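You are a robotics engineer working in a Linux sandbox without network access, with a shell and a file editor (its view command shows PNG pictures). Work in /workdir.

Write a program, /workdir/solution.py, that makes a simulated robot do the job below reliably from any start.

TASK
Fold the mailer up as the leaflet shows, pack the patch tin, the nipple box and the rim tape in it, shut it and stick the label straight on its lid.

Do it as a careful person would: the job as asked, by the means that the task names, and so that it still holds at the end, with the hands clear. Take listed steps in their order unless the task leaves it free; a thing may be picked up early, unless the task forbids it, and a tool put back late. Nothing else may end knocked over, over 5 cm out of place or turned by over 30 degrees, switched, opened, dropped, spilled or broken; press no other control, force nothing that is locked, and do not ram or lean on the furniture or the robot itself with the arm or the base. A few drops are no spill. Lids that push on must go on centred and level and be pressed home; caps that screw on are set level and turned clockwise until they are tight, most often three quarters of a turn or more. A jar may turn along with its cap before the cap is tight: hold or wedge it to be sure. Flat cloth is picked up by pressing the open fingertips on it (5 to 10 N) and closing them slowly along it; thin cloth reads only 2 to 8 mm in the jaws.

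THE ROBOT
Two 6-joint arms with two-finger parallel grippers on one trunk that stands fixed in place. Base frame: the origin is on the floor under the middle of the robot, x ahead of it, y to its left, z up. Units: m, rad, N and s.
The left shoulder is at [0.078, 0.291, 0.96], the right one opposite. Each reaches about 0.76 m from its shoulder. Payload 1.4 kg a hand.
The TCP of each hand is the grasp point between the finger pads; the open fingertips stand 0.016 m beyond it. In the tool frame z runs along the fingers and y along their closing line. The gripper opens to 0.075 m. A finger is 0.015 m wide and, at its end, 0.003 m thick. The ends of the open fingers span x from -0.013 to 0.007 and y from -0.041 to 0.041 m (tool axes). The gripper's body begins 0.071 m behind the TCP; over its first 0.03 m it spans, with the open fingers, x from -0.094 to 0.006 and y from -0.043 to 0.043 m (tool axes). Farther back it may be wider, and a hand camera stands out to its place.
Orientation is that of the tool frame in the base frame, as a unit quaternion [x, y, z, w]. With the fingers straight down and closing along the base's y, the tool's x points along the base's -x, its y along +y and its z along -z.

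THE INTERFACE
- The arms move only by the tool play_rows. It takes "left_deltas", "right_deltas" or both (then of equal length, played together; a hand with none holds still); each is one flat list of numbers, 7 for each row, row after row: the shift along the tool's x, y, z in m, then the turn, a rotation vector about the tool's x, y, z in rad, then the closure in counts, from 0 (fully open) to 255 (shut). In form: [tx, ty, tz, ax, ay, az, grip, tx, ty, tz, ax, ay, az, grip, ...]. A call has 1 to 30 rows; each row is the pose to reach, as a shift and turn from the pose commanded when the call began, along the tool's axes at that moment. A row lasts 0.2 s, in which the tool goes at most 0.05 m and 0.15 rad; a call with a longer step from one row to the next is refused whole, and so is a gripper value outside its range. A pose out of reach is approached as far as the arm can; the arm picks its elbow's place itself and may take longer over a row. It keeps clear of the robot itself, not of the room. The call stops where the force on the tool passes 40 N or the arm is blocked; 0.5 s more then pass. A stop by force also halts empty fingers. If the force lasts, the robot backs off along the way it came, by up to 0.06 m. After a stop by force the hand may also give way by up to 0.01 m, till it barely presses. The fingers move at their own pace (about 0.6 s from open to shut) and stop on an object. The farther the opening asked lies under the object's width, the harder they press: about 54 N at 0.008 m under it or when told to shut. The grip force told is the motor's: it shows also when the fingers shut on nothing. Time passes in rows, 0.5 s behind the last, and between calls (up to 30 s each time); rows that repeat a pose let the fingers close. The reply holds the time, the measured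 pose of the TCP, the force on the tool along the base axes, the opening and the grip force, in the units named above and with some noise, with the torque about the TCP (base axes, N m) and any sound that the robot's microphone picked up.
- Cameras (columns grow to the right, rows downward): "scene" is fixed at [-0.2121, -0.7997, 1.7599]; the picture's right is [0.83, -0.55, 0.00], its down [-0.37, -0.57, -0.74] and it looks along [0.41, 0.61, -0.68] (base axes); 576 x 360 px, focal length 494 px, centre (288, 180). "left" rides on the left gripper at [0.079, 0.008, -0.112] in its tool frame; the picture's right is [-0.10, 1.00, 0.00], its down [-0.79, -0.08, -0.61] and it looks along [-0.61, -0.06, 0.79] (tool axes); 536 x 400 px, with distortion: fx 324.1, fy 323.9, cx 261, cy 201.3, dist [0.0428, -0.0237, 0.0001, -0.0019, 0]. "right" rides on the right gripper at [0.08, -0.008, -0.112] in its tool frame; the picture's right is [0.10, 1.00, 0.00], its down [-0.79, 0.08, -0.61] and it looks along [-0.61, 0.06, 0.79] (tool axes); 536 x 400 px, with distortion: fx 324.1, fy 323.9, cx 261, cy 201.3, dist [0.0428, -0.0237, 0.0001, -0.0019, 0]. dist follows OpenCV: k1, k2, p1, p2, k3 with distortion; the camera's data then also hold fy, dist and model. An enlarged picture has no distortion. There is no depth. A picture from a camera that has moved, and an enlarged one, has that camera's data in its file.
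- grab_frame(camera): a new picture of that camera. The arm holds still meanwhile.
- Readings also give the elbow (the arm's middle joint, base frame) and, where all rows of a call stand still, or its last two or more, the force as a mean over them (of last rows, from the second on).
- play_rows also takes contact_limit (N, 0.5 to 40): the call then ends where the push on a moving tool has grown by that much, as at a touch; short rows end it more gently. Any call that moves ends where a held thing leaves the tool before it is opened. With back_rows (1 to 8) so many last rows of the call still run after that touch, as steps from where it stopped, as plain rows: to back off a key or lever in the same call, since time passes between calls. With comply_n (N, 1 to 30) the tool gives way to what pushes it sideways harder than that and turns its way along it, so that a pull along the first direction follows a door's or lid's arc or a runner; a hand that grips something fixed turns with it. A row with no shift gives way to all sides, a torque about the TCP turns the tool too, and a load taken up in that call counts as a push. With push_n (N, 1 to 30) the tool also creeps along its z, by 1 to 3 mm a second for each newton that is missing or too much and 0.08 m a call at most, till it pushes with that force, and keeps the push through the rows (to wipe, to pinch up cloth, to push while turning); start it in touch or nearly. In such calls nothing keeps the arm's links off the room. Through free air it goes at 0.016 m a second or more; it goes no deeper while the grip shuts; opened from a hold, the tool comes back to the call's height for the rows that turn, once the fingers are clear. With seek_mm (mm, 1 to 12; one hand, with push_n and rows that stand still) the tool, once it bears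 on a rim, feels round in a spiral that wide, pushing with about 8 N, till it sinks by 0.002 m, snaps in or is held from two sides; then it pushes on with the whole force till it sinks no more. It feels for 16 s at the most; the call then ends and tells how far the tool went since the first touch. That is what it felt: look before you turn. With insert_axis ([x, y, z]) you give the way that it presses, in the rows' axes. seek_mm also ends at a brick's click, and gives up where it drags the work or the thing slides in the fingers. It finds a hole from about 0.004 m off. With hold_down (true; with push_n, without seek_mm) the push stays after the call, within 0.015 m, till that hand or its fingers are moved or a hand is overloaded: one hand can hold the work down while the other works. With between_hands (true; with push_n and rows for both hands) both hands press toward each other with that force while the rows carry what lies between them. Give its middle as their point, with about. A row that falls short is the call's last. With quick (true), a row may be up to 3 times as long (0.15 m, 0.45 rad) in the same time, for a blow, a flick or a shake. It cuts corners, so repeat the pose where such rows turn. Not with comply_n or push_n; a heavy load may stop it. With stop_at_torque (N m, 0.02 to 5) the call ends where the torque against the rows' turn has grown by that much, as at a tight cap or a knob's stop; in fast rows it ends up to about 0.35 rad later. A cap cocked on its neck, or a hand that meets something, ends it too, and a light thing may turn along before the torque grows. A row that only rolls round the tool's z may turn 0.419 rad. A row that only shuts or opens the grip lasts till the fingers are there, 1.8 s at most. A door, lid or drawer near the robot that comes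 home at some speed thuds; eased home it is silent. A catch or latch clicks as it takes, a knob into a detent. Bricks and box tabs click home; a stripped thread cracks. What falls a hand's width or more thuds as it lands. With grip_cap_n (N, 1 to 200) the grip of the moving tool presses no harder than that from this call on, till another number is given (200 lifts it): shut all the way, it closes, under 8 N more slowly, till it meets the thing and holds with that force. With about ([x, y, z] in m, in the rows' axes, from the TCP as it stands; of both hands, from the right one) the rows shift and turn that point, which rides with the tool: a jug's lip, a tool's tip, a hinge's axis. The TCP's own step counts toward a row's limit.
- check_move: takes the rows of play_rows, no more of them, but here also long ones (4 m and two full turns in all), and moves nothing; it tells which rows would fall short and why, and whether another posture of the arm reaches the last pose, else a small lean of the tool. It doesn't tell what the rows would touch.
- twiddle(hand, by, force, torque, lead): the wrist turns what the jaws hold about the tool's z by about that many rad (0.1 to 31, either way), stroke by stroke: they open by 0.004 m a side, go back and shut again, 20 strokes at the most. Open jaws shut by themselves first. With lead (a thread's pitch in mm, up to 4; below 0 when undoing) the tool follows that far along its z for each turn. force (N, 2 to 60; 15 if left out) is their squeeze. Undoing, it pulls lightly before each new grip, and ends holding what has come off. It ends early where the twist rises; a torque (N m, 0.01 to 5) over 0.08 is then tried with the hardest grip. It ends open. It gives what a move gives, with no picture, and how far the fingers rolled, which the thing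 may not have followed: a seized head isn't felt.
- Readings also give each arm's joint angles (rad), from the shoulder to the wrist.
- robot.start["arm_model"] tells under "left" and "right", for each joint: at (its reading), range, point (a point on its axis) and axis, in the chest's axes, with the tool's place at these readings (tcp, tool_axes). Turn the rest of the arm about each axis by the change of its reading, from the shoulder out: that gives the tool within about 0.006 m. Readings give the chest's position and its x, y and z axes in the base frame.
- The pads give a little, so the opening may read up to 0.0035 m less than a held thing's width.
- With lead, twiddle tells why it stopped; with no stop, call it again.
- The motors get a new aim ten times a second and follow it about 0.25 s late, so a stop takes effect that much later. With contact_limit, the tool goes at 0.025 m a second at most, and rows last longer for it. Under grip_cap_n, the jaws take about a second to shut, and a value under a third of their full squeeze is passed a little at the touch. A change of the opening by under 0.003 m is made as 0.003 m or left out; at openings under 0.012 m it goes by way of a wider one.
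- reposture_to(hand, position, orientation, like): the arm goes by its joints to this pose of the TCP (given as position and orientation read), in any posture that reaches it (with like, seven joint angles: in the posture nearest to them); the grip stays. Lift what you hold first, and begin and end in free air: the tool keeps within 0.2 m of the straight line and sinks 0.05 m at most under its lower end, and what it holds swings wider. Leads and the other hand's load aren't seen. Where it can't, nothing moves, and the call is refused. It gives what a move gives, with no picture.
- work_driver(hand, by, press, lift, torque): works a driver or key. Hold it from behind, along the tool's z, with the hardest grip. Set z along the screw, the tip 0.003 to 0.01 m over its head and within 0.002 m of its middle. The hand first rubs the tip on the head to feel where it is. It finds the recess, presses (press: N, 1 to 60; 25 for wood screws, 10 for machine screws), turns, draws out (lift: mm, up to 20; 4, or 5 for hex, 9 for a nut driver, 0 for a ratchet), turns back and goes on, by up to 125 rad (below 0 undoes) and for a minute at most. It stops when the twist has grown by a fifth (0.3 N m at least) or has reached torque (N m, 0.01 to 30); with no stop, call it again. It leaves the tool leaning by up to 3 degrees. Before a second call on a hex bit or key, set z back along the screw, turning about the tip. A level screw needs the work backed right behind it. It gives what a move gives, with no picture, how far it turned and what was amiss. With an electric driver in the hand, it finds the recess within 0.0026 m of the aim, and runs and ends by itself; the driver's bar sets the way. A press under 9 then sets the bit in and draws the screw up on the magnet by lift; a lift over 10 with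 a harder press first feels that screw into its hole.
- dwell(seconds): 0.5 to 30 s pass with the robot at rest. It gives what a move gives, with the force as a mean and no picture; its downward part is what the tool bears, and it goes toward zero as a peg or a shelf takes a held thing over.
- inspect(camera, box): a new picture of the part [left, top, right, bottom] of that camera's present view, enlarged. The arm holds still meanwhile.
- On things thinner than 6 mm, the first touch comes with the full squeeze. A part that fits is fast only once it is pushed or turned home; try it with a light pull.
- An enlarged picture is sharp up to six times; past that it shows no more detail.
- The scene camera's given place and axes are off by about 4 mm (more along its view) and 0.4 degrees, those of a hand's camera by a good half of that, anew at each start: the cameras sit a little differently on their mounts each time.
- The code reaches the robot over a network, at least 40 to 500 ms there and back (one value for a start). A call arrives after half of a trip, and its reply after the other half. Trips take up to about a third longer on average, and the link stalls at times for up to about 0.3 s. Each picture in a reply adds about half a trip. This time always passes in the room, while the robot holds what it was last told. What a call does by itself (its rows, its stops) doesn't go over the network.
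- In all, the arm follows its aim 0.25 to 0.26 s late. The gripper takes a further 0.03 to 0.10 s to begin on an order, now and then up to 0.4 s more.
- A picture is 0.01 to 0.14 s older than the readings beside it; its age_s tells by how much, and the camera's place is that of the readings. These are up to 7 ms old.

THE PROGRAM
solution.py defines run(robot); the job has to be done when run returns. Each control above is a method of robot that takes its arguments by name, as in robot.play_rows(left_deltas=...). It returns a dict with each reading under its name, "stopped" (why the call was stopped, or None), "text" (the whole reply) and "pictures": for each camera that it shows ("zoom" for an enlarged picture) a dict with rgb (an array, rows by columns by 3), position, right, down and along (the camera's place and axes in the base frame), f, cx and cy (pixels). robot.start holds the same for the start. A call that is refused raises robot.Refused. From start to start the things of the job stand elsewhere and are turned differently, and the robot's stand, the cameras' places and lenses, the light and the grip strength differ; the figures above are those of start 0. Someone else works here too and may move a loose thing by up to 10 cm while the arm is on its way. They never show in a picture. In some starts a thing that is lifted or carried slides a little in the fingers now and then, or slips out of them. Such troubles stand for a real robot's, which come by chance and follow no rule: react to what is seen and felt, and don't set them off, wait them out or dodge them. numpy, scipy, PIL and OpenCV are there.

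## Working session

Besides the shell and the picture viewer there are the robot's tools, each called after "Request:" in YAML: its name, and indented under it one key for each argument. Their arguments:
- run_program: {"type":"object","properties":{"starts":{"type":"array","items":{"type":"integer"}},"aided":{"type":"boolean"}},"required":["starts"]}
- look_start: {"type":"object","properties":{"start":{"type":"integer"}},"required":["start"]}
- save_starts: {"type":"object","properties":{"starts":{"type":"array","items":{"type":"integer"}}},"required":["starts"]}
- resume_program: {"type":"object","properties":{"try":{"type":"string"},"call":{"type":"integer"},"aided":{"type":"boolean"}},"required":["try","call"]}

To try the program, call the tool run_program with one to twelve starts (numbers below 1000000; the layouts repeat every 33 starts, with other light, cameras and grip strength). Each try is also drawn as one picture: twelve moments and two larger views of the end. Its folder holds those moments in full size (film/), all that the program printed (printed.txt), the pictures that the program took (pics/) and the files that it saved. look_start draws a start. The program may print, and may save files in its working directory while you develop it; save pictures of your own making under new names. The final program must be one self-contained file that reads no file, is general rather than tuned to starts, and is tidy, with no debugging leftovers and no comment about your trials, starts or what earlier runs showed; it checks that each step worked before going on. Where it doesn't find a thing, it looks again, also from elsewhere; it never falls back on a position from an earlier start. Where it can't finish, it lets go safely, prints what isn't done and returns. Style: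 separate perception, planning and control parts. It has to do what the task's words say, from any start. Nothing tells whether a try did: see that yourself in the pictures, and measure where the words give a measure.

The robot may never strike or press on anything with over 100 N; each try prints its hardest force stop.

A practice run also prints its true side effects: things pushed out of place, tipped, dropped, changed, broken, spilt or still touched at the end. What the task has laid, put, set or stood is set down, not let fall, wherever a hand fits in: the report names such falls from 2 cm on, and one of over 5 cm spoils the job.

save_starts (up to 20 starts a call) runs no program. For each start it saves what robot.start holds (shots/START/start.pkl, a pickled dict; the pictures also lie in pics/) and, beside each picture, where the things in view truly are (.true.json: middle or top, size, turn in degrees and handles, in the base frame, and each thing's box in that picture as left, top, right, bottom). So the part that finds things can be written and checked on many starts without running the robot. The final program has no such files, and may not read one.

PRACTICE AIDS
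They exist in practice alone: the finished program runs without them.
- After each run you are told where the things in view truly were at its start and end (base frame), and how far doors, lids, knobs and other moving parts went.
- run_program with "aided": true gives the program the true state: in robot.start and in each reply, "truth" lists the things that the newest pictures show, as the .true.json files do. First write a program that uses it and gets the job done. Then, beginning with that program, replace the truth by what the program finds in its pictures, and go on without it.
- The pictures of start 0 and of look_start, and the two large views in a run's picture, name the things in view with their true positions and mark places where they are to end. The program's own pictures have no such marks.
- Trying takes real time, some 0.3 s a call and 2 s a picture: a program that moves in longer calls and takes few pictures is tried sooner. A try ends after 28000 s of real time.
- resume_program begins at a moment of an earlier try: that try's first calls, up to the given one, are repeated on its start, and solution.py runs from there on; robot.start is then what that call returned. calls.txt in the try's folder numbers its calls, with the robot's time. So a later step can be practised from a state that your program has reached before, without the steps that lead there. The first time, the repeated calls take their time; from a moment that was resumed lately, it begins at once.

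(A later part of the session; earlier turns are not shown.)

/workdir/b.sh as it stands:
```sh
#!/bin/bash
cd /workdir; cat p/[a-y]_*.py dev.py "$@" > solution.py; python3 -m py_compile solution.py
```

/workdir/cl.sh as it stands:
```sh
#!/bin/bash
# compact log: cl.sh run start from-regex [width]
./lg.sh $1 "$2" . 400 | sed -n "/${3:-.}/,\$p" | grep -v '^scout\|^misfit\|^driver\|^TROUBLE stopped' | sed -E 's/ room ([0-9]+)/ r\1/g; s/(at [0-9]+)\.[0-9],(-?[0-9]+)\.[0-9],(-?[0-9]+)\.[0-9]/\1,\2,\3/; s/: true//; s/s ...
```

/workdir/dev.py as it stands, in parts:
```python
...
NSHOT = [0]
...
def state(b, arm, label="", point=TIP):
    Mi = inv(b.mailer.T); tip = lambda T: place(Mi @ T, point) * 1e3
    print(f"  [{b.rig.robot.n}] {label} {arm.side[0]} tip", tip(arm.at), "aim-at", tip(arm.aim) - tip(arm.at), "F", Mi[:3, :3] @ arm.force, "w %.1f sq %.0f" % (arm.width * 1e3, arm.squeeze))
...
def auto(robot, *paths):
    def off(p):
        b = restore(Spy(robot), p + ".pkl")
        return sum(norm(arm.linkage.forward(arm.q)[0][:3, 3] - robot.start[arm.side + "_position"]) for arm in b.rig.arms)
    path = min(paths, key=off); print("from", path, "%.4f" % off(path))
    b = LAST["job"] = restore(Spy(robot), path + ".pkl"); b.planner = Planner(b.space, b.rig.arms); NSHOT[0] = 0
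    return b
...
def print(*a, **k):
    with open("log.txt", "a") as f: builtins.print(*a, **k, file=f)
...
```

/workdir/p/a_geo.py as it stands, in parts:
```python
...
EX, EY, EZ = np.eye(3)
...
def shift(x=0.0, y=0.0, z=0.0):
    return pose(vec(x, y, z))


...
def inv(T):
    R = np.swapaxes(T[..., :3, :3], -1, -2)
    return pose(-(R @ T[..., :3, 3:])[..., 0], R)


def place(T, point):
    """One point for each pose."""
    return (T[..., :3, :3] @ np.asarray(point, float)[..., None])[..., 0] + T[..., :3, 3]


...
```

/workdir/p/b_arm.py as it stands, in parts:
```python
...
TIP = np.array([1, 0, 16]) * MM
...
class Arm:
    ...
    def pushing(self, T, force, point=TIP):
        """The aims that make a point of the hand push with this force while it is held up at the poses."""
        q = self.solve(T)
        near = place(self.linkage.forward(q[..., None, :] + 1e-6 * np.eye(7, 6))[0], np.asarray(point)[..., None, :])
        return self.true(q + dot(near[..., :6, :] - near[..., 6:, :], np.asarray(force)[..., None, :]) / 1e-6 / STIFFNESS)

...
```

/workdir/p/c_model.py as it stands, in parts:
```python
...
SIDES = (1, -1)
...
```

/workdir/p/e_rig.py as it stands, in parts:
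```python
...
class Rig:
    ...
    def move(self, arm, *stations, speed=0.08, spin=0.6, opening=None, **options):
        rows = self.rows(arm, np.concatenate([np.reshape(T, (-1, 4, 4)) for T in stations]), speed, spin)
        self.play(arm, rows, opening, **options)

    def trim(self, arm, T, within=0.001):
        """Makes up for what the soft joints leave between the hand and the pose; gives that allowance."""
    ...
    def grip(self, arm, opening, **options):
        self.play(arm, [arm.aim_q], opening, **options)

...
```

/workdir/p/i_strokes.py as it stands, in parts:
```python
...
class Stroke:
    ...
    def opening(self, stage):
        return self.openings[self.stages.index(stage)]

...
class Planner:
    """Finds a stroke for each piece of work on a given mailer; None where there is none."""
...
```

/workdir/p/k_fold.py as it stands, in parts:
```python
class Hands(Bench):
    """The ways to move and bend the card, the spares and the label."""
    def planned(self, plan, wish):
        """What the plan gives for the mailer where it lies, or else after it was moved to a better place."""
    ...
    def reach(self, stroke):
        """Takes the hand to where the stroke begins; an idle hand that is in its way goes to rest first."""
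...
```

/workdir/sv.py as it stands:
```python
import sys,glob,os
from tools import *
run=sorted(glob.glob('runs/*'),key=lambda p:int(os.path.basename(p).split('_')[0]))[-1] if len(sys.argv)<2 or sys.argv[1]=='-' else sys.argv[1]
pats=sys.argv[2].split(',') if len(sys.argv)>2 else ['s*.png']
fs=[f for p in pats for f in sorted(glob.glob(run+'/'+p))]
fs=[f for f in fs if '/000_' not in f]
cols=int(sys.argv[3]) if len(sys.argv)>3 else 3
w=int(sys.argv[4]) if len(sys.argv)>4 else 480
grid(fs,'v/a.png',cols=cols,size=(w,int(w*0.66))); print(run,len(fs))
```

View /workdir/v/a.png

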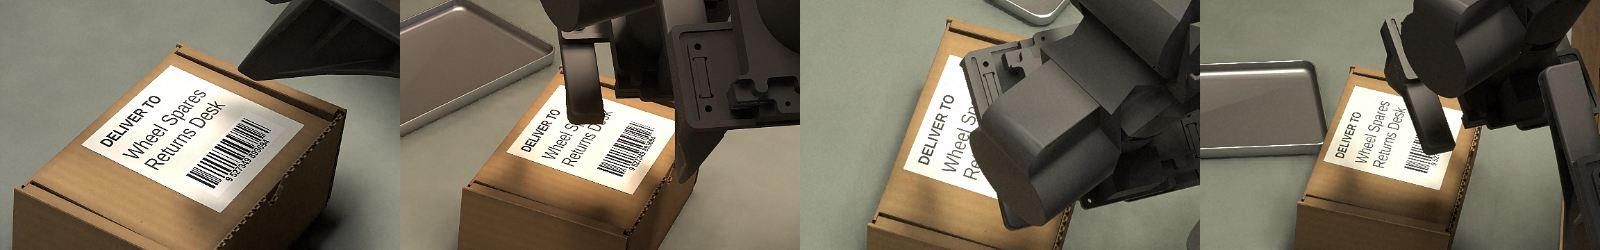

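```bash
cd /workdir && cat lg.sh; for s in 2 13; do echo "-- $s"; ./cl.sh 089 $s . 170; done; for s in 1 3 5 6 7 8 9 11 12 14; do echo "-- $s" $(grep -a misfit runs/089_start$s/log.txt); ./cl.sh 089 $s . 120 | sed -n '/raise_front/,/turn_ears/p' | grep -a -A1 '^pinch' | grep -v '^--' | sed -E 's/ at .*//' | paste - - ; done
```

```text
#!/bin/bash
# lg.sh run start [filter]
for s in $2; do echo "== $1 start $s"; grep -v '^  File\|^    \|^Traceback\|^$' runs/$1_start$s/log.txt | grep -E "${3:-.}" | sed 's/; the commanded pose is now.*//; s/(the readings are from after.*//' | cut -c1-${4:-170}; done
-- 2
== 089 start 2
[58] t=122 s1: at 411,-26,0 0.89 
== raise_front
pinch right front [-0.065,-20,-0.688] r10 
 [69] wait at 409,-25,1 
[77] t=158 s3: at 410,-26,0 0.89 
pinch right front [-0.065,-20,-0.356] r10 
 [87] wait at 407,-24,1 
[95] t=192 s5: at 408,-26,1 0.90 
pinch right front [-0.065,-20,-0.336] r10 
 [107] wait at 406,-24,1 
[115] t=227 s7: at 407,-26,1 0.89 
pinch right front [-0.065,-20,-0.095] r10 
 [126] wait at 405,-24,1 
[134] t=263 s9: at 406,-26,1 0.89 
pinch right front [-0.063,-20,-0.128] r11 
 [144] wait at 404,-24,1 
[151] t=297 s11: at 405,-26,1 0.88 
pinch right front [-0.062,-20,-0.421] r12 
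 [163] wait front=2 at 403,-24,1 
[170] t=334 s13: at 404,-26,0 front=3 0.89 
pinch right front [-0.06,-20,-0.791] r12 
 [180] wait front=2 at 402,-25,1 
[187] t=368 s15: at 403,-26,0 front=4 0.88 
last):
<run_path>.Trouble: the front wall does not come off the table
-- 13
== 089 start 13
locate patch tin [ 419.7 -387.7] 93 0.57
locate patch tin [ 420. -388.3] 93 0.78
[62] t=109 s3: at 434,-68,9 0.93 
== raise_front
pinch left front [0.064,20,0.467] r15 
 [75] wait at 438,-63,10 
[82] t=141 s5: at 432,-68,9 0.94 
pinch left front [0.062,20,0.126] r16 
 [93] wait at 436,-62,10 
[100] t=171 s7: at 431,-68,9 0.94 
pinch left front [0.059,20,0.98] r16 
 [112] wait at 434,-62,10 
[120] t=203 s9: at 429,-68,10 0.93 
pinch left front [0.057,20,0.626] r16 
 [132] wait at 432,-62,10 
[139] t=235 s11: at 427,-67,10 0.94 
pinch left front [0.062,19,0.184] r16 
 [151] wait at 431,-61,10 
[159] t=267 s13: at 425,-67,10 0.94 
pinch left front [0.057,19,0.171] r16 
 [170] wait at 429,-61,10 
[177] t=298 s15: at 424,-67,10 0.93 
pinch left front [0.062,18,0.971] r16 
 [186] row 5 (left hand): F 40 N 
 [186] STOP l tip [-65. -93.7 8.8] aim-at [-17.4 -12.1 -21.6] F [1.1 1.5 4.9] w 59.7 sq 0
 [186] STOP r tip [177.7 -70.5 235. ] aim-at [-1. -0.5 -0.1] F [ 0. -1. -0.4] w 75.0 sq 0
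 [187] STOP at 429,-61,10 
[194] t=327 s17: at 424,-67,10 0.93 
 run
<run_path>.Trouble: the front wall does not come off the table (stopped in row 5 (left hand): F 40 N 
-- 1 misfit 1.06
pinch right front [-0.061,-17,-0.293] r16 	 [70] wait front=46
pinch left beL [-0.007,-9,-0.24] r16 	 [208] wait front=89 feL=-32 beL=55
-- 3 misfit 1.08
pinch right front [-0.031,-20,-0.704] r16 	 [71] wait front=45
pinch right beR [-0.006,18,0.064] r16 	 [140] wait front=89 feR=-23
pinch left beL [-0.012,-7,-0.553] r16 	 [158] wait front=89 feL=-23 beL=45
-- 5 misfit 1.25
pinch left front [0.026,-0.037,0.529] r17 	 [76] wait front=55
pinch left beL [-0.012,-8,-0.331] r16 	 [165] wait front=90 feL=-28 beL=45
-- 6 misfit 1.14
pinch left front [0.061,4,1] r16 	 [67] wait front=54
pinch right beR [-0.002,20,0.991] r15 	 [140] wait front=84
pinch right beR [-0.002,20,0.686] r15 	 [157] wait front=84 beR=45
-- 7 misfit 1.21
pinch left front [0.063,8,0.723] r16 	 [68] wait
pinch left front [0.062,8,0.707] r16 	 [85] wait front=45
pinch left beL [-0.012,-6,-0.288] r16 	 [188] wait front=89 feL=-29 beL=45
-- 8 misfit 1.22
pinch left front [0.065,10,0.894] r12 	 [73] wait front=55
pinch left beL [-0.012,-10,-0.36] r14 	 [153] wait front=73 feL=-21 beL=45
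-- 9 misfit 1.21
pinch right front [-0.062,-0.597,-0.461] r16 	 [74] wait front=21
pinch right beR [-0.011,19,0.981] r16 	 [179] wait front=88 feR=-28
pinch right beR [-0.01,19,0.177] r16 	 [196] wait front=88 feR=-28 beR=45
-- 11 misfit 1.10
pinch right front [-0.065,-10,-1] r14 	 [80] wait front=45
pinch left beL [0.0,-15,-1] r16 	 [157] wait front=89 feL=-26
pinch left beL [-0.012,-10,-0.199] r5 	 [174] wait front=89 feL=-26 beL=45
-- 12 misfit 1.19
pinch right front [-0.063,-5,-0.105] r16 	 [82] wait front=44
pinch left beL [-0.012,-10,-0.886] r15 	 [187] wait front=89 feL=-29 beL=45
-- 14 misfit 1.02
pinch right front [0.06,-10,-0.248] r12 	 [70] wait front=55
pinch left beL [-0.012,-10,-0.191] r13 	 [176] wait front=86
pinch right beR [0.012,10,0.42] r7 	 [194] wait front=86 beR=45
```

```bash
cd /workdir && python3 -c "
import cv2,glob,numpy as np
ims=[cv2.resize(cv2.imread(f),(520,325)) for s in (2,13) for f in sorted(glob.glob(f'runs/089_start{s}/s*_wait.png'))[:3]]
cv2.imwrite('v/a.png',np.vstack([np.hstack(ims[:3]),np.hstack(ims[3:])]))"
```

```text
(no output)
```

View /workdir/v/a.png

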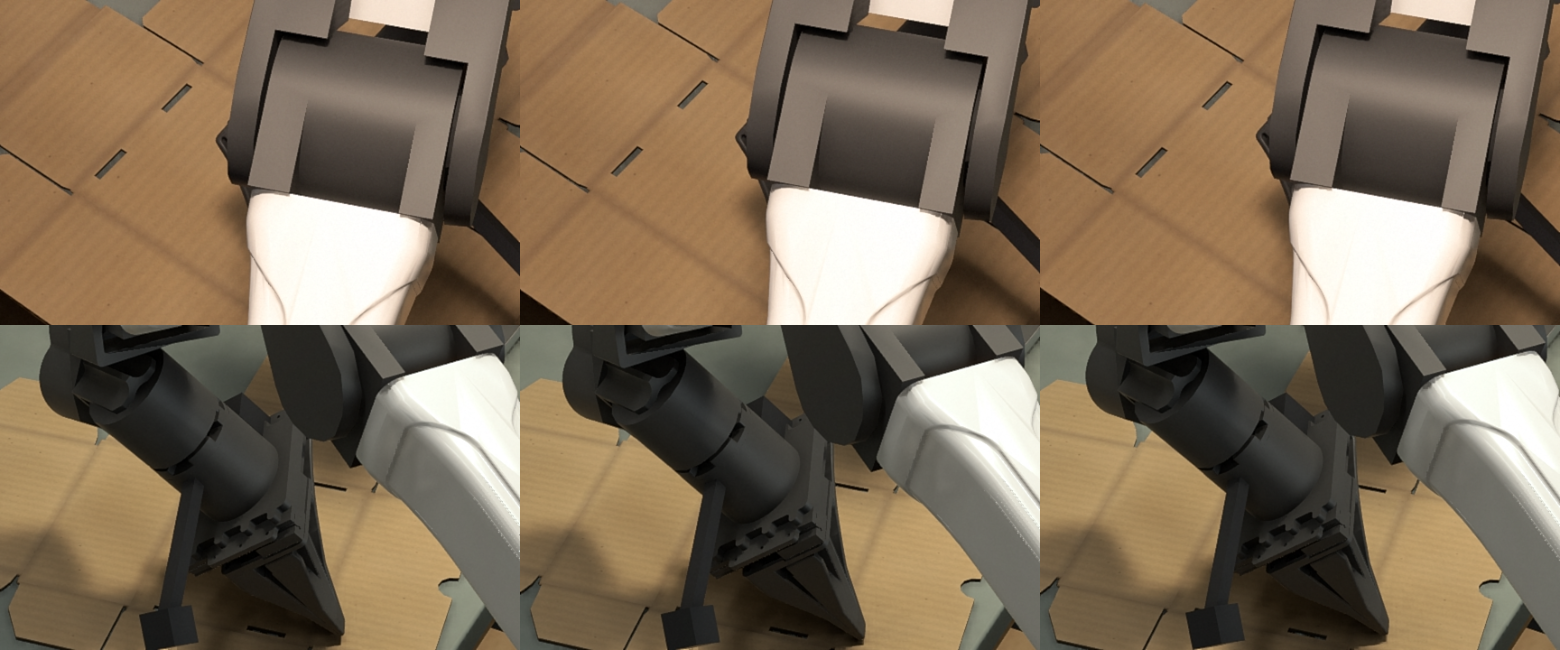

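```bash
cd /workdir && cat p/b_arm.py | sed -n 60,153p; cat p/g_eyes.py | sed -n 1,49p | grep -n 'def '; cat > x/p1.py <<'E'

def pinch(self, stroke):
    rig, arm, roll, span = self.rig, stroke.arm, stroke["roll"], stroke.opening("in")
    def rep(l):
        state(self, arm, l); NSHOT[0] += 1
        r = rig.robot.inspect(camera=arm.side, box=[130, 110, 400, 310]); cv2.imwrite(f"s{NSHOT[0]:02d}_{l}.png", r["pictures"]["zoom"]["rgb"][:, :, ::-1])
        Mi = inv(self.mailer.T)
        print("     fingers", [place(Mi @ arm.at, TIP + s * arm.width / 2 * EY) * 1e3 for s in SIDES], "torque", Mi[:3, :3] @ np.array(r[arm.side + "_wrist_torque"]) * 10)
    pivot = min(span / 2 * EY, -span / 2 * EY, key=lambda side: place(roll[-1], side)[2])
    pressed = arm.pushing(roll, -11 * EZ, TIP + pivot * np.r_[0.5, np.ones(len(roll) - 1)][:, None])
    self.reach(stroke)
    rig.move(arm, shift(z=0.004) @ stroke["down"][0], speed=0.05)
    rig.trim(arm, shift(z=0.004) @ stroke["down"][0]); rep("above")
    rig.move(arm, arm.pushing(stroke["down"], -4 * EZ), speed=0.03); rep("down")
    rig.move(arm, pressed[0], speed=0.03); rep("pressed")
    rig.grip(arm, 0, grip_cap_n=8); rep("gripped")
    rig.move(arm, pressed[1], spin=0.4); rep("roll1")
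    rig.move(arm, pressed[2:], spin=0.4); rep("rolled")
    rig.move(arm, roll[-1])
    rig.grip(arm, span)
    rig.move(arm, shift(z=0.04) @ arm.aim)
Hands.pinch = pinch
@guarded
def run(robot):
    b = auto(robot, "089_start2/s01", "089_start13/s03")
    b.pinch(b.planned(Planner.front_start, (0.38, 0.02)))
E
./b.sh x/p1.py
```

```text
        return (np.stack([shoulder, elbow, corner, knuckle, wrist, wrist], -2),
                np.stack([elbow, corner, knuckle, wrist, wrist - 0.07 * ways[..., 3, :], wrist + 0.05 * T[..., :3, 2]], -2))

    def inverse(self, T):
        """Angles for the poses; one that is too far gets an elbow angle below zero."""
        x, z, wrist = T[..., :3, 0], T[..., :3, 2], place(T, self.wrist)
        swing = np.arctan2(wrist[..., 1] - self.foot[1], wrist[..., 0] - self.foot[0])
        ahead, left, along = self.plane(swing)
        pitch = np.arctan2(dot(z, ahead), z[..., 2]) % (2 * np.pi)
        span = wrist - self.links[2] * along(pitch) - self.foot * [1, 1, 0] - self.shoulder[0] * ahead - self.shoulder[1] * EZ
        upper, lower = self.links[:2]
        cosine = (dot(span, span) - upper ** 2 - lower ** 2) / (2 * upper * lower)
        elbow = np.arccos(np.clip(cosine, -1, 1))
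        lift = (np.arctan2(dot(span, ahead), span[..., 2]) + 1) % (2 * np.pi) - 1
        lift = lift - np.arctan2(lower * np.sin(elbow), upper + lower * np.cos(elbow))
        across = along(pitch + np.pi / 2)
        return vec(swing, lift, elbow - np.maximum(cosine - 1, 0), pitch - lift - elbow,
                   -np.arcsin(np.clip(dot(z, left), -1, 1)), np.arctan2(dot(np.cross(across, x), z), dot(across, x)))

    def room(self, q):
        """How far (rad) the postures stay from the limits and from a stretched elbow or a wrist turned square."""
        room = np.minimum(q - self.limits[:, 0], self.limits[:, 1] - q)
        room[..., 2] = np.minimum(room[..., 2], (q[..., 2] - 0.25) / 2)
        room[..., 4] -= 0.15
        return room.min(-1)


class Arm:
    """One arm: what it was told, what it reads, and where its hand truly is."""

    def __init__(self, side, start):
        self.side = side
        self.sign = 1 if side == "left" else -1
        self.linkage = Linkage(start["arm_model"][side], pose(start["chest position"], np.array(start["chest axes"]).T))
        self.errors = self.usual_errors()
        self.mount = None
        self.read(start)
        self.aim_q = self.q
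        self.opening = OPEN
        self.trail = []
        self.load = None

    def usual_errors(self):
        return ERROR_MEAN + self.sign * ERROR_MIRRORED

    def read(self, reply):
        R = Rotation.from_quat(reply[self.side + "_orientation"]).as_matrix()
        self.q = self.linkage.inverse(pose(reply[self.side + "_position"], R))
        self.angles = list(reply[self.side + "_joint angles"])
        self.force = np.array(reply[self.side + "_wrist_force"])
        self.width = reply[self.side + "_grip_width"]
        self.squeeze = reply[self.side + "_grasp_force"]

    def bend(self, q, errors):
        """What the links' angles have beyond the motors' readings."""
        T, joints, ways = self.linkage.forward(q)
        hand = place(T, self.linkage.wrist + [0.02, 0, 0.05])[..., None, :]
        centres = np.concatenate([(joints[..., :2, :] + joints[..., 1:3, :]) / 2, joints[..., 2:, :], hand], -2)
        moments = np.cumsum((centres * MASSES[:, None])[..., ::-1, :], -2)[..., ::-1, :]
        levers = moments - np.cumsum(MASSES[::-1])[::-1, None] * joints[..., [0, 1, 2, 3, 3], :]
        sag = FLEX * -9.81 * np.cross(ways, levers)[..., 2]
        return errors[:6] + np.concatenate([0 * sag[..., :1], sag], -1)

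    def footing(self, errors):
        R, foot = rot([errors[15], errors[16], 0]), self.linkage.foot
        return pose(foot - R @ foot + errors[12:15], R)

    def true(self, q, errors=None):
        errors = self.errors if errors is None else errors
        return self.footing(errors) @ self.linkage.forward(q + self.bend(q, errors))[0]

    def camera(self, q, errors=None):
        errors = self.errors if errors is None else errors
        return self.true(q, errors) @ self.mount @ twist(errors[6:12])

    def solve(self, T):
        """Motor angles that put the hand truly at the poses."""
        links = self.linkage.inverse(inv(self.footing(self.errors)) @ T)
        return links - self.bend(links, self.errors)

    def pushing(self, T, force, point=TIP):
        """The aims that make a point of the hand push with this force while it is held up at the poses."""
        q = self.solve(T)
        near = place(self.linkage.forward(q[..., None, :] + 1e-6 * np.eye(7, 6))[0], np.asarray(point)[..., None, :])
        return self.true(q + dot(near[..., :6, :] - near[..., 6:, :], np.asarray(force)[..., None, :]) / 1e-6 / STIFFNESS)

    @property
    def at(self):
        return self.true(self.q)

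    @property
    def aim(self):
        return self.true(self.aim_q)

5:    def __init__(self, rig):
14:    def grab(self, camera):
17:    def zoom(self, camera, pixels, size):
25:    def scene(self, points=None, spare=0.02):
37:    def correct_scene(self, view, error):
42:    def hand(self, arm):
```

Request:
resume_program:
  try: "089_start2"
  call: 58

```text
start 2: the program ran to its end; ended at 135 s after 7 calls; force stops 0; side effects: none; picture: runs/090_start2/film.png
truly, at the start (base frame, m): mailer middle [0.41, -0.025, 0.731], turned -89.0 degrees; patch tin middle [0.672, -0.395, 0.742], turned -129.0 degrees; mailer inside top [0.414, -0.025, 0.733], turned -89.0 degrees; nipple box middle [0.619, -0.347, 0.742], turned -138.0 degrees; rim tape middle [0.567, -0.293, 0.742], turned -133.0 degrees; label middle [0.496, 0.321, 0.805], turned -100.0 degrees; rim plug middle [0.367, 0.526, 0.752], turned -90.0 degrees; rim plug middle [0.403, 0.526, 0.752], turned -90.0 degrees; blue nipple driver middle [0.512, 0.54, 0.796], turned -90.0 degrees; rim plug middle [0.367, 0.562, 0.752], turned -90.0 degrees; rim plug middle [0.403, 0.562, 0.752], turned -90.0 degrees; rim plug middle [0.367, 0.598, 0.752], turned -90.0 degrees; rim plug middle [0.403, 0.598, 0.752], turned -90.0 degrees; plug rack middle [0.385, 0.58, 0.741], turned -90.0 degrees; rim plug middle [0.367, 0.634, 0.752], turned -90.0 degrees; rim plug middle [0.403, 0.634, 0.752], turned -90.0 degrees
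truly, at the end (base frame, m): mailer middle [0.41, -0.025, 0.731], turned -89.0 degrees; patch tin middle [0.672, -0.395, 0.742], turned -129.0 degrees; mailer inside top [0.414, -0.025, 0.733], turned -89.0 degrees; nipple box middle [0.619, -0.347, 0.742], turned -138.0 degrees; rim tape middle [0.567, -0.293, 0.742], turned -133.0 degrees; label middle [0.496, 0.321, 0.805], turned -100.0 degrees; mailer right front ear middle [0.321, -0.137, 0.731], turned to -0.0 degrees (shut 90.0, open 0.0); mailer front wall middle [0.317, -0.027, 0.731], turned to -0.0 degrees (shut 90.0, open 0.0); mailer right outer wall middle [0.413, -0.15, 0.731], turned to -0.0 degrees (shut 90.0, open 0.0); mailer right wall top middle [0.413, -0.189, 0.731], turned to 0.0 degrees (shut 90.0, open 0.0); mailer right inner wall middle [0.414, -0.229, 0.731], turned to 0.0 degrees (shut 90.0, open 0.0); mailer left front ear middle [0.316, 0.084, 0.731], turned to 0.0 degrees (shut 90.0, open 0.0); mailer right back ear middle [0.504, -0.133, 0.731], turned to -0.0 degrees (shut 90.0, open 0.0); mailer back wall middle [0.503, -0.023, 0.731], turned to -0.0 degrees (shut 90.0, open 0.0); mailer left outer wall middle [0.407, 0.1, 0.731], turned to -0.0 degrees (shut 90.0, open 0.0); mailer left inner wall middle [0.406, 0.179, 0.731], turned to 0.0 degrees (shut 90.0, open 0.0)
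truly, parts that move: mailer left outer wall turns from 90 (shut) to 0 (open) degrees: -0 at the start, -0 to -0 on the way, -0 at the end; mailer left front ear turns from 90 (shut) to 0 (open) degrees: 0 at the start, 0 to 0 on the way, 0 at the end; mailer left wall top turns from 90 (shut) to 0 (open) degrees: 0 at the start, 0 to 0 on the way, 0 at the end; mailer front wall turns from 90 (shut) to 0 (open) degrees: -0 at the start, -0 to -0 on the way, -0 at the end; mailer left inner wall turns from 90 (shut) to 0 (open) degrees: 0 at the start, 0 to 0 on the way, 0 at the end; mailer left back ear turns from 90 (shut) to 0 (open) degrees: 0 at the start, 0 to 0 on the way, 0 at the end; mailer back wall turns from 90 (shut) to 0 (open) degrees: -0 at the start, -0 to -0 on the way, -0 at the end; mailer right front ear turns from 90 (shut) to 0 (open) degrees: -0 at the start, -0 to -0 on the way, -0 at the end
FAILED KeyError('right_wrist_torque')
real 12 s, cpu 5 s
```

```bash
cd /workdir && cat runs/090_start2/log.txt | cut -c1-200; python3 sv.py runs/090_start2 's0*.png' 3 520
```

```text
from 089_start2/s01 0.0005
  [64] above r tip [ 65.3 -97.4   5.2] aim-at [0.8 0.  1.5] F [ 1.1 -2.1  0.7] w 75.1 sq 0
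Traceback (most recent call last):
  File "solution.py", line 2749, in run
    try: f(robot)
         ~^^^^^^^
  File "solution.py", line 2795, in run
    b.pinch(b.planned(Planner.front_start, (0.38, 0.02)))
    ~~~~~~~^^^^^^^^^^^^^^^^^^^^^^^^^^^^^^^^^^^^^^^^^^^^^^
  File "solution.py", line 2782, in pinch
    rig.trim(arm, shift(z=0.004) @ stroke["down"][0]); rep("above")
                                                       ~~~^^^^^^^^^
  File "solution.py", line 2777, in rep
    print("     fingers", [place(Mi @ arm.at, TIP + s * arm.width / 2 * EY) * 1e3 for s in SIDES], "torque", Mi[:3, :3] @ np.array(r[arm.side + "_wrist_torque"]) * 10)
                                                                                                                                   ~^^^^^^^^^^^^^^^^^^^^^^^^^^^^
KeyError: 'right_wrist_torque'

runs/090_start2 1
```

View /workdir/v/a.png

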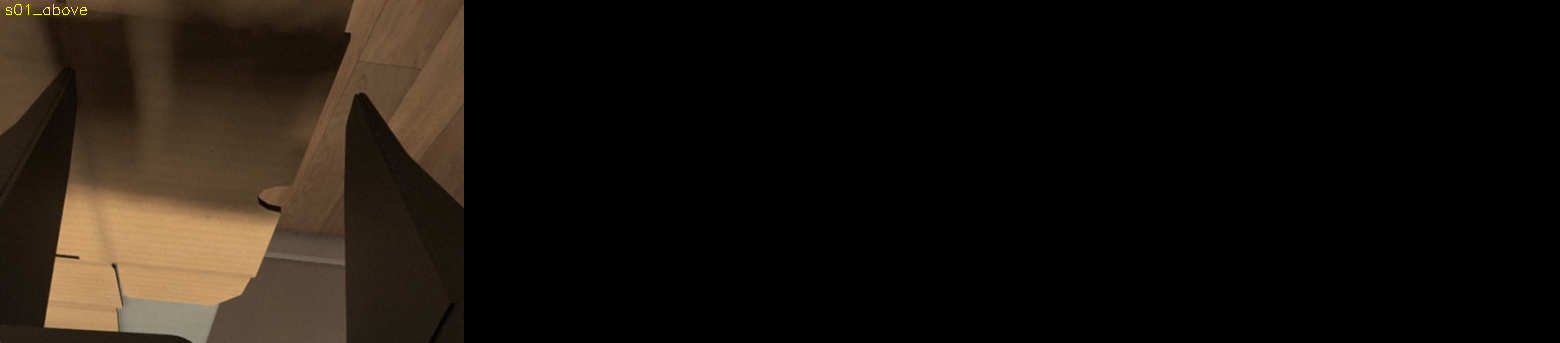

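```bash
cd /workdir && sed -i 's/np.array(r\[arm.side + "_wrist_torque"\])/np.array(rig.robot.dwell(seconds=0.5)[arm.side + "_wrist_torque"])/; s/box=\[130, 110, 400, 310\]/box=[130, 60, 400, 240]/' x/p1.py && ./b.sh x/p1.py
```

```text
(no output)
```

Request:
resume_program:
  try: "089_start2"
  call: 58

```text
start 2: the program ran to its end; ended at 160 s after 26 calls; force stops 0; side effects: none; picture: runs/091_start2/film.png
truly, at the start (base frame, m): mailer middle [0.41, -0.025, 0.731], turned -89.0 degrees; patch tin middle [0.672, -0.395, 0.742], turned -129.0 degrees; mailer inside top [0.414, -0.025, 0.733], turned -89.0 degrees; nipple box middle [0.619, -0.347, 0.742], turned -138.0 degrees; rim tape middle [0.567, -0.293, 0.742], turned -133.0 degrees; label middle [0.496, 0.321, 0.805], turned -100.0 degrees; rim plug middle [0.367, 0.526, 0.752], turned -90.0 degrees; rim plug middle [0.403, 0.526, 0.752], turned -90.0 degrees; blue nipple driver middle [0.512, 0.54, 0.796], turned -90.0 degrees; rim plug middle [0.367, 0.562, 0.752], turned -90.0 degrees; rim plug middle [0.403, 0.562, 0.752], turned -90.0 degrees; rim plug middle [0.367, 0.598, 0.752], turned -90.0 degrees; rim plug middle [0.403, 0.598, 0.752], turned -90.0 degrees; plug rack middle [0.385, 0.58, 0.741], turned -90.0 degrees; rim plug middle [0.367, 0.634, 0.752], turned -90.0 degrees; rim plug middle [0.403, 0.634, 0.752], turned -90.0 degrees
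truly, at the end (base frame, m): mailer middle [0.403, -0.026, 0.732], turned -89.0 degrees; patch tin middle [0.672, -0.395, 0.742], turned -129.0 degrees; mailer inside top [0.407, -0.026, 0.733], turned -89.0 degrees; nipple box middle [0.619, -0.347, 0.742], turned -138.0 degrees; rim tape middle [0.567, -0.293, 0.742], turned -133.0 degrees; label middle [0.496, 0.321, 0.805], turned -100.0 degrees; mailer right front ear middle [0.313, -0.137, 0.732], turned to 0.0 degrees (shut 90.0, open 0.0); mailer front wall middle [0.311, -0.027, 0.732], turned to 0.0 degrees (shut 90.0, open 0.0); mailer right outer wall middle [0.405, -0.151, 0.732], turned to 0.0 degrees (shut 90.0, open 0.0); mailer right wall top middle [0.405, -0.191, 0.732], turned to 0.0 degrees (shut 90.0, open 0.0); mailer right inner wall middle [0.406, -0.23, 0.732], turned to 0.0 degrees (shut 90.0, open 0.0); mailer right back ear middle [0.496, -0.135, 0.732], turned to 0.0 degrees (shut 90.0, open 0.0); mailer back wall middle [0.496, -0.025, 0.732], turned to -0.0 degrees (shut 90.0, open 0.0); mailer left front ear middle [0.31, 0.083, 0.732], turned to 0.0 degrees (shut 90.0, open 0.0); mailer left outer wall middle [0.402, 0.099, 0.732], turned to -0.0 degrees (shut 90.0, open 0.0); mailer left back ear middle [0.494, 0.086, 0.732], turned to 0.0 degrees (shut 90.0, open 0.0)
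truly, parts that move: mailer left inner wall turns from 90 (shut) to 0 (open) degrees: 0 at the start, 0 to 0 on the way, -0 at the end; mailer left wall top turns from 90 (shut) to 0 (open) degrees: 0 at the start, 0 to 0 on the way, -0 at the end; mailer left outer wall turns from 90 (shut) to 0 (open) degrees: -0 at the start, -0 to -0 on the way, -0 at the end; mailer left front ear turns from 90 (shut) to 0 (open) degrees: 0 at the start, 0 to 0 on the way, 0 at the end; mailer right inner wall turns from 90 (shut) to 0 (open) degrees: 0 at the start, 0 to 0 on the way, 0 at the end; mailer right front ear turns from 90 (shut) to 0 (open) degrees: -0 at the start, -0 to -0 on the way, 0 at the end; mailer right wall top turns from 90 (shut) to 0 (open) degrees: 0 at the start, 0 to 0 on the way, 0 at the end; mailer left back ear turns from 90 (shut) to 0 (open) degrees: 0 at the start, 0 to 0 on the way, 0 at the end
real 40 s, cpu 5 s
```

```bash
cd /workdir && cat runs/091_start2/log.txt | cut -c1-200; python3 sv.py runs/091_start2 's0*.png' 3 520
```

```text
from 089_start2/s01 0.0005
  [64] above r tip [ 65.4 -97.8   5.2] aim-at [0.5 0.3 1.6] F [-0.9  0.4 -0.4] w 75.1 sq 0
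     fingers [array([  65.3, -135.3,    3.8]), array([ 65.5, -60.3,   6.7])] torque [-0.3 -0.2  0.3]
  [67] down r tip [ 67.6 -99.3   1.1] aim-at [ 2.3  2.  -2.8] F [ 1.3 -7.4 15.9] w 74.7 sq 0
     fingers [array([  67.4, -136.7,    0.6]), array([ 67.7, -62. ,   1.5])] torque [ 4.4 -0.7 -0.3]
  [70] pressed r tip [  68.3 -100.9   -0.3] aim-at [10.6 -9.9 -7.8] F [ 0.5 -4.3 23.8] w 74.7 sq 0
     fingers [array([  68.3, -138.3,   -1. ]), array([ 68.4, -63.6,   0.5])] torque [ 8.  -0.7 -0.3]
  [73] gripped r tip [ 68.1 -98.1  -0.5] aim-at [ 10.8 -12.7  -7.6] F [ 1.4 -3.  22.3] w 62.5 sq 7
     fingers [array([  68.2, -129.3,   -1.4]), array([ 68. , -66.9,   0.4])] torque [ 7.7 -0.1 -0.4]
  [76] roll1 r tip [ 68.3 -97.1   6.4] aim-at [ 7.9 -8.2 -5.9] F [ 0.1  1.4 10.9] w 59.9 sq 0
     fingers [array([  68.3, -126.6,   11.4]), array([ 68.2, -67.5,   1.4])] torque [ 2.2 -0.1 -0.1]
  [79] rolled r tip [ 69.3 -70.7   9.2] aim-at [-0.2 -0.2 -0.5] F [ 0.5 -4.5  1.2] w 0.0 sq 32
     fingers [array([ 69.3, -70.7,   9.2]), array([ 69.3, -70.7,   9.2])] torque [0.5 0.2 0.2]
runs/091_start2 6
```

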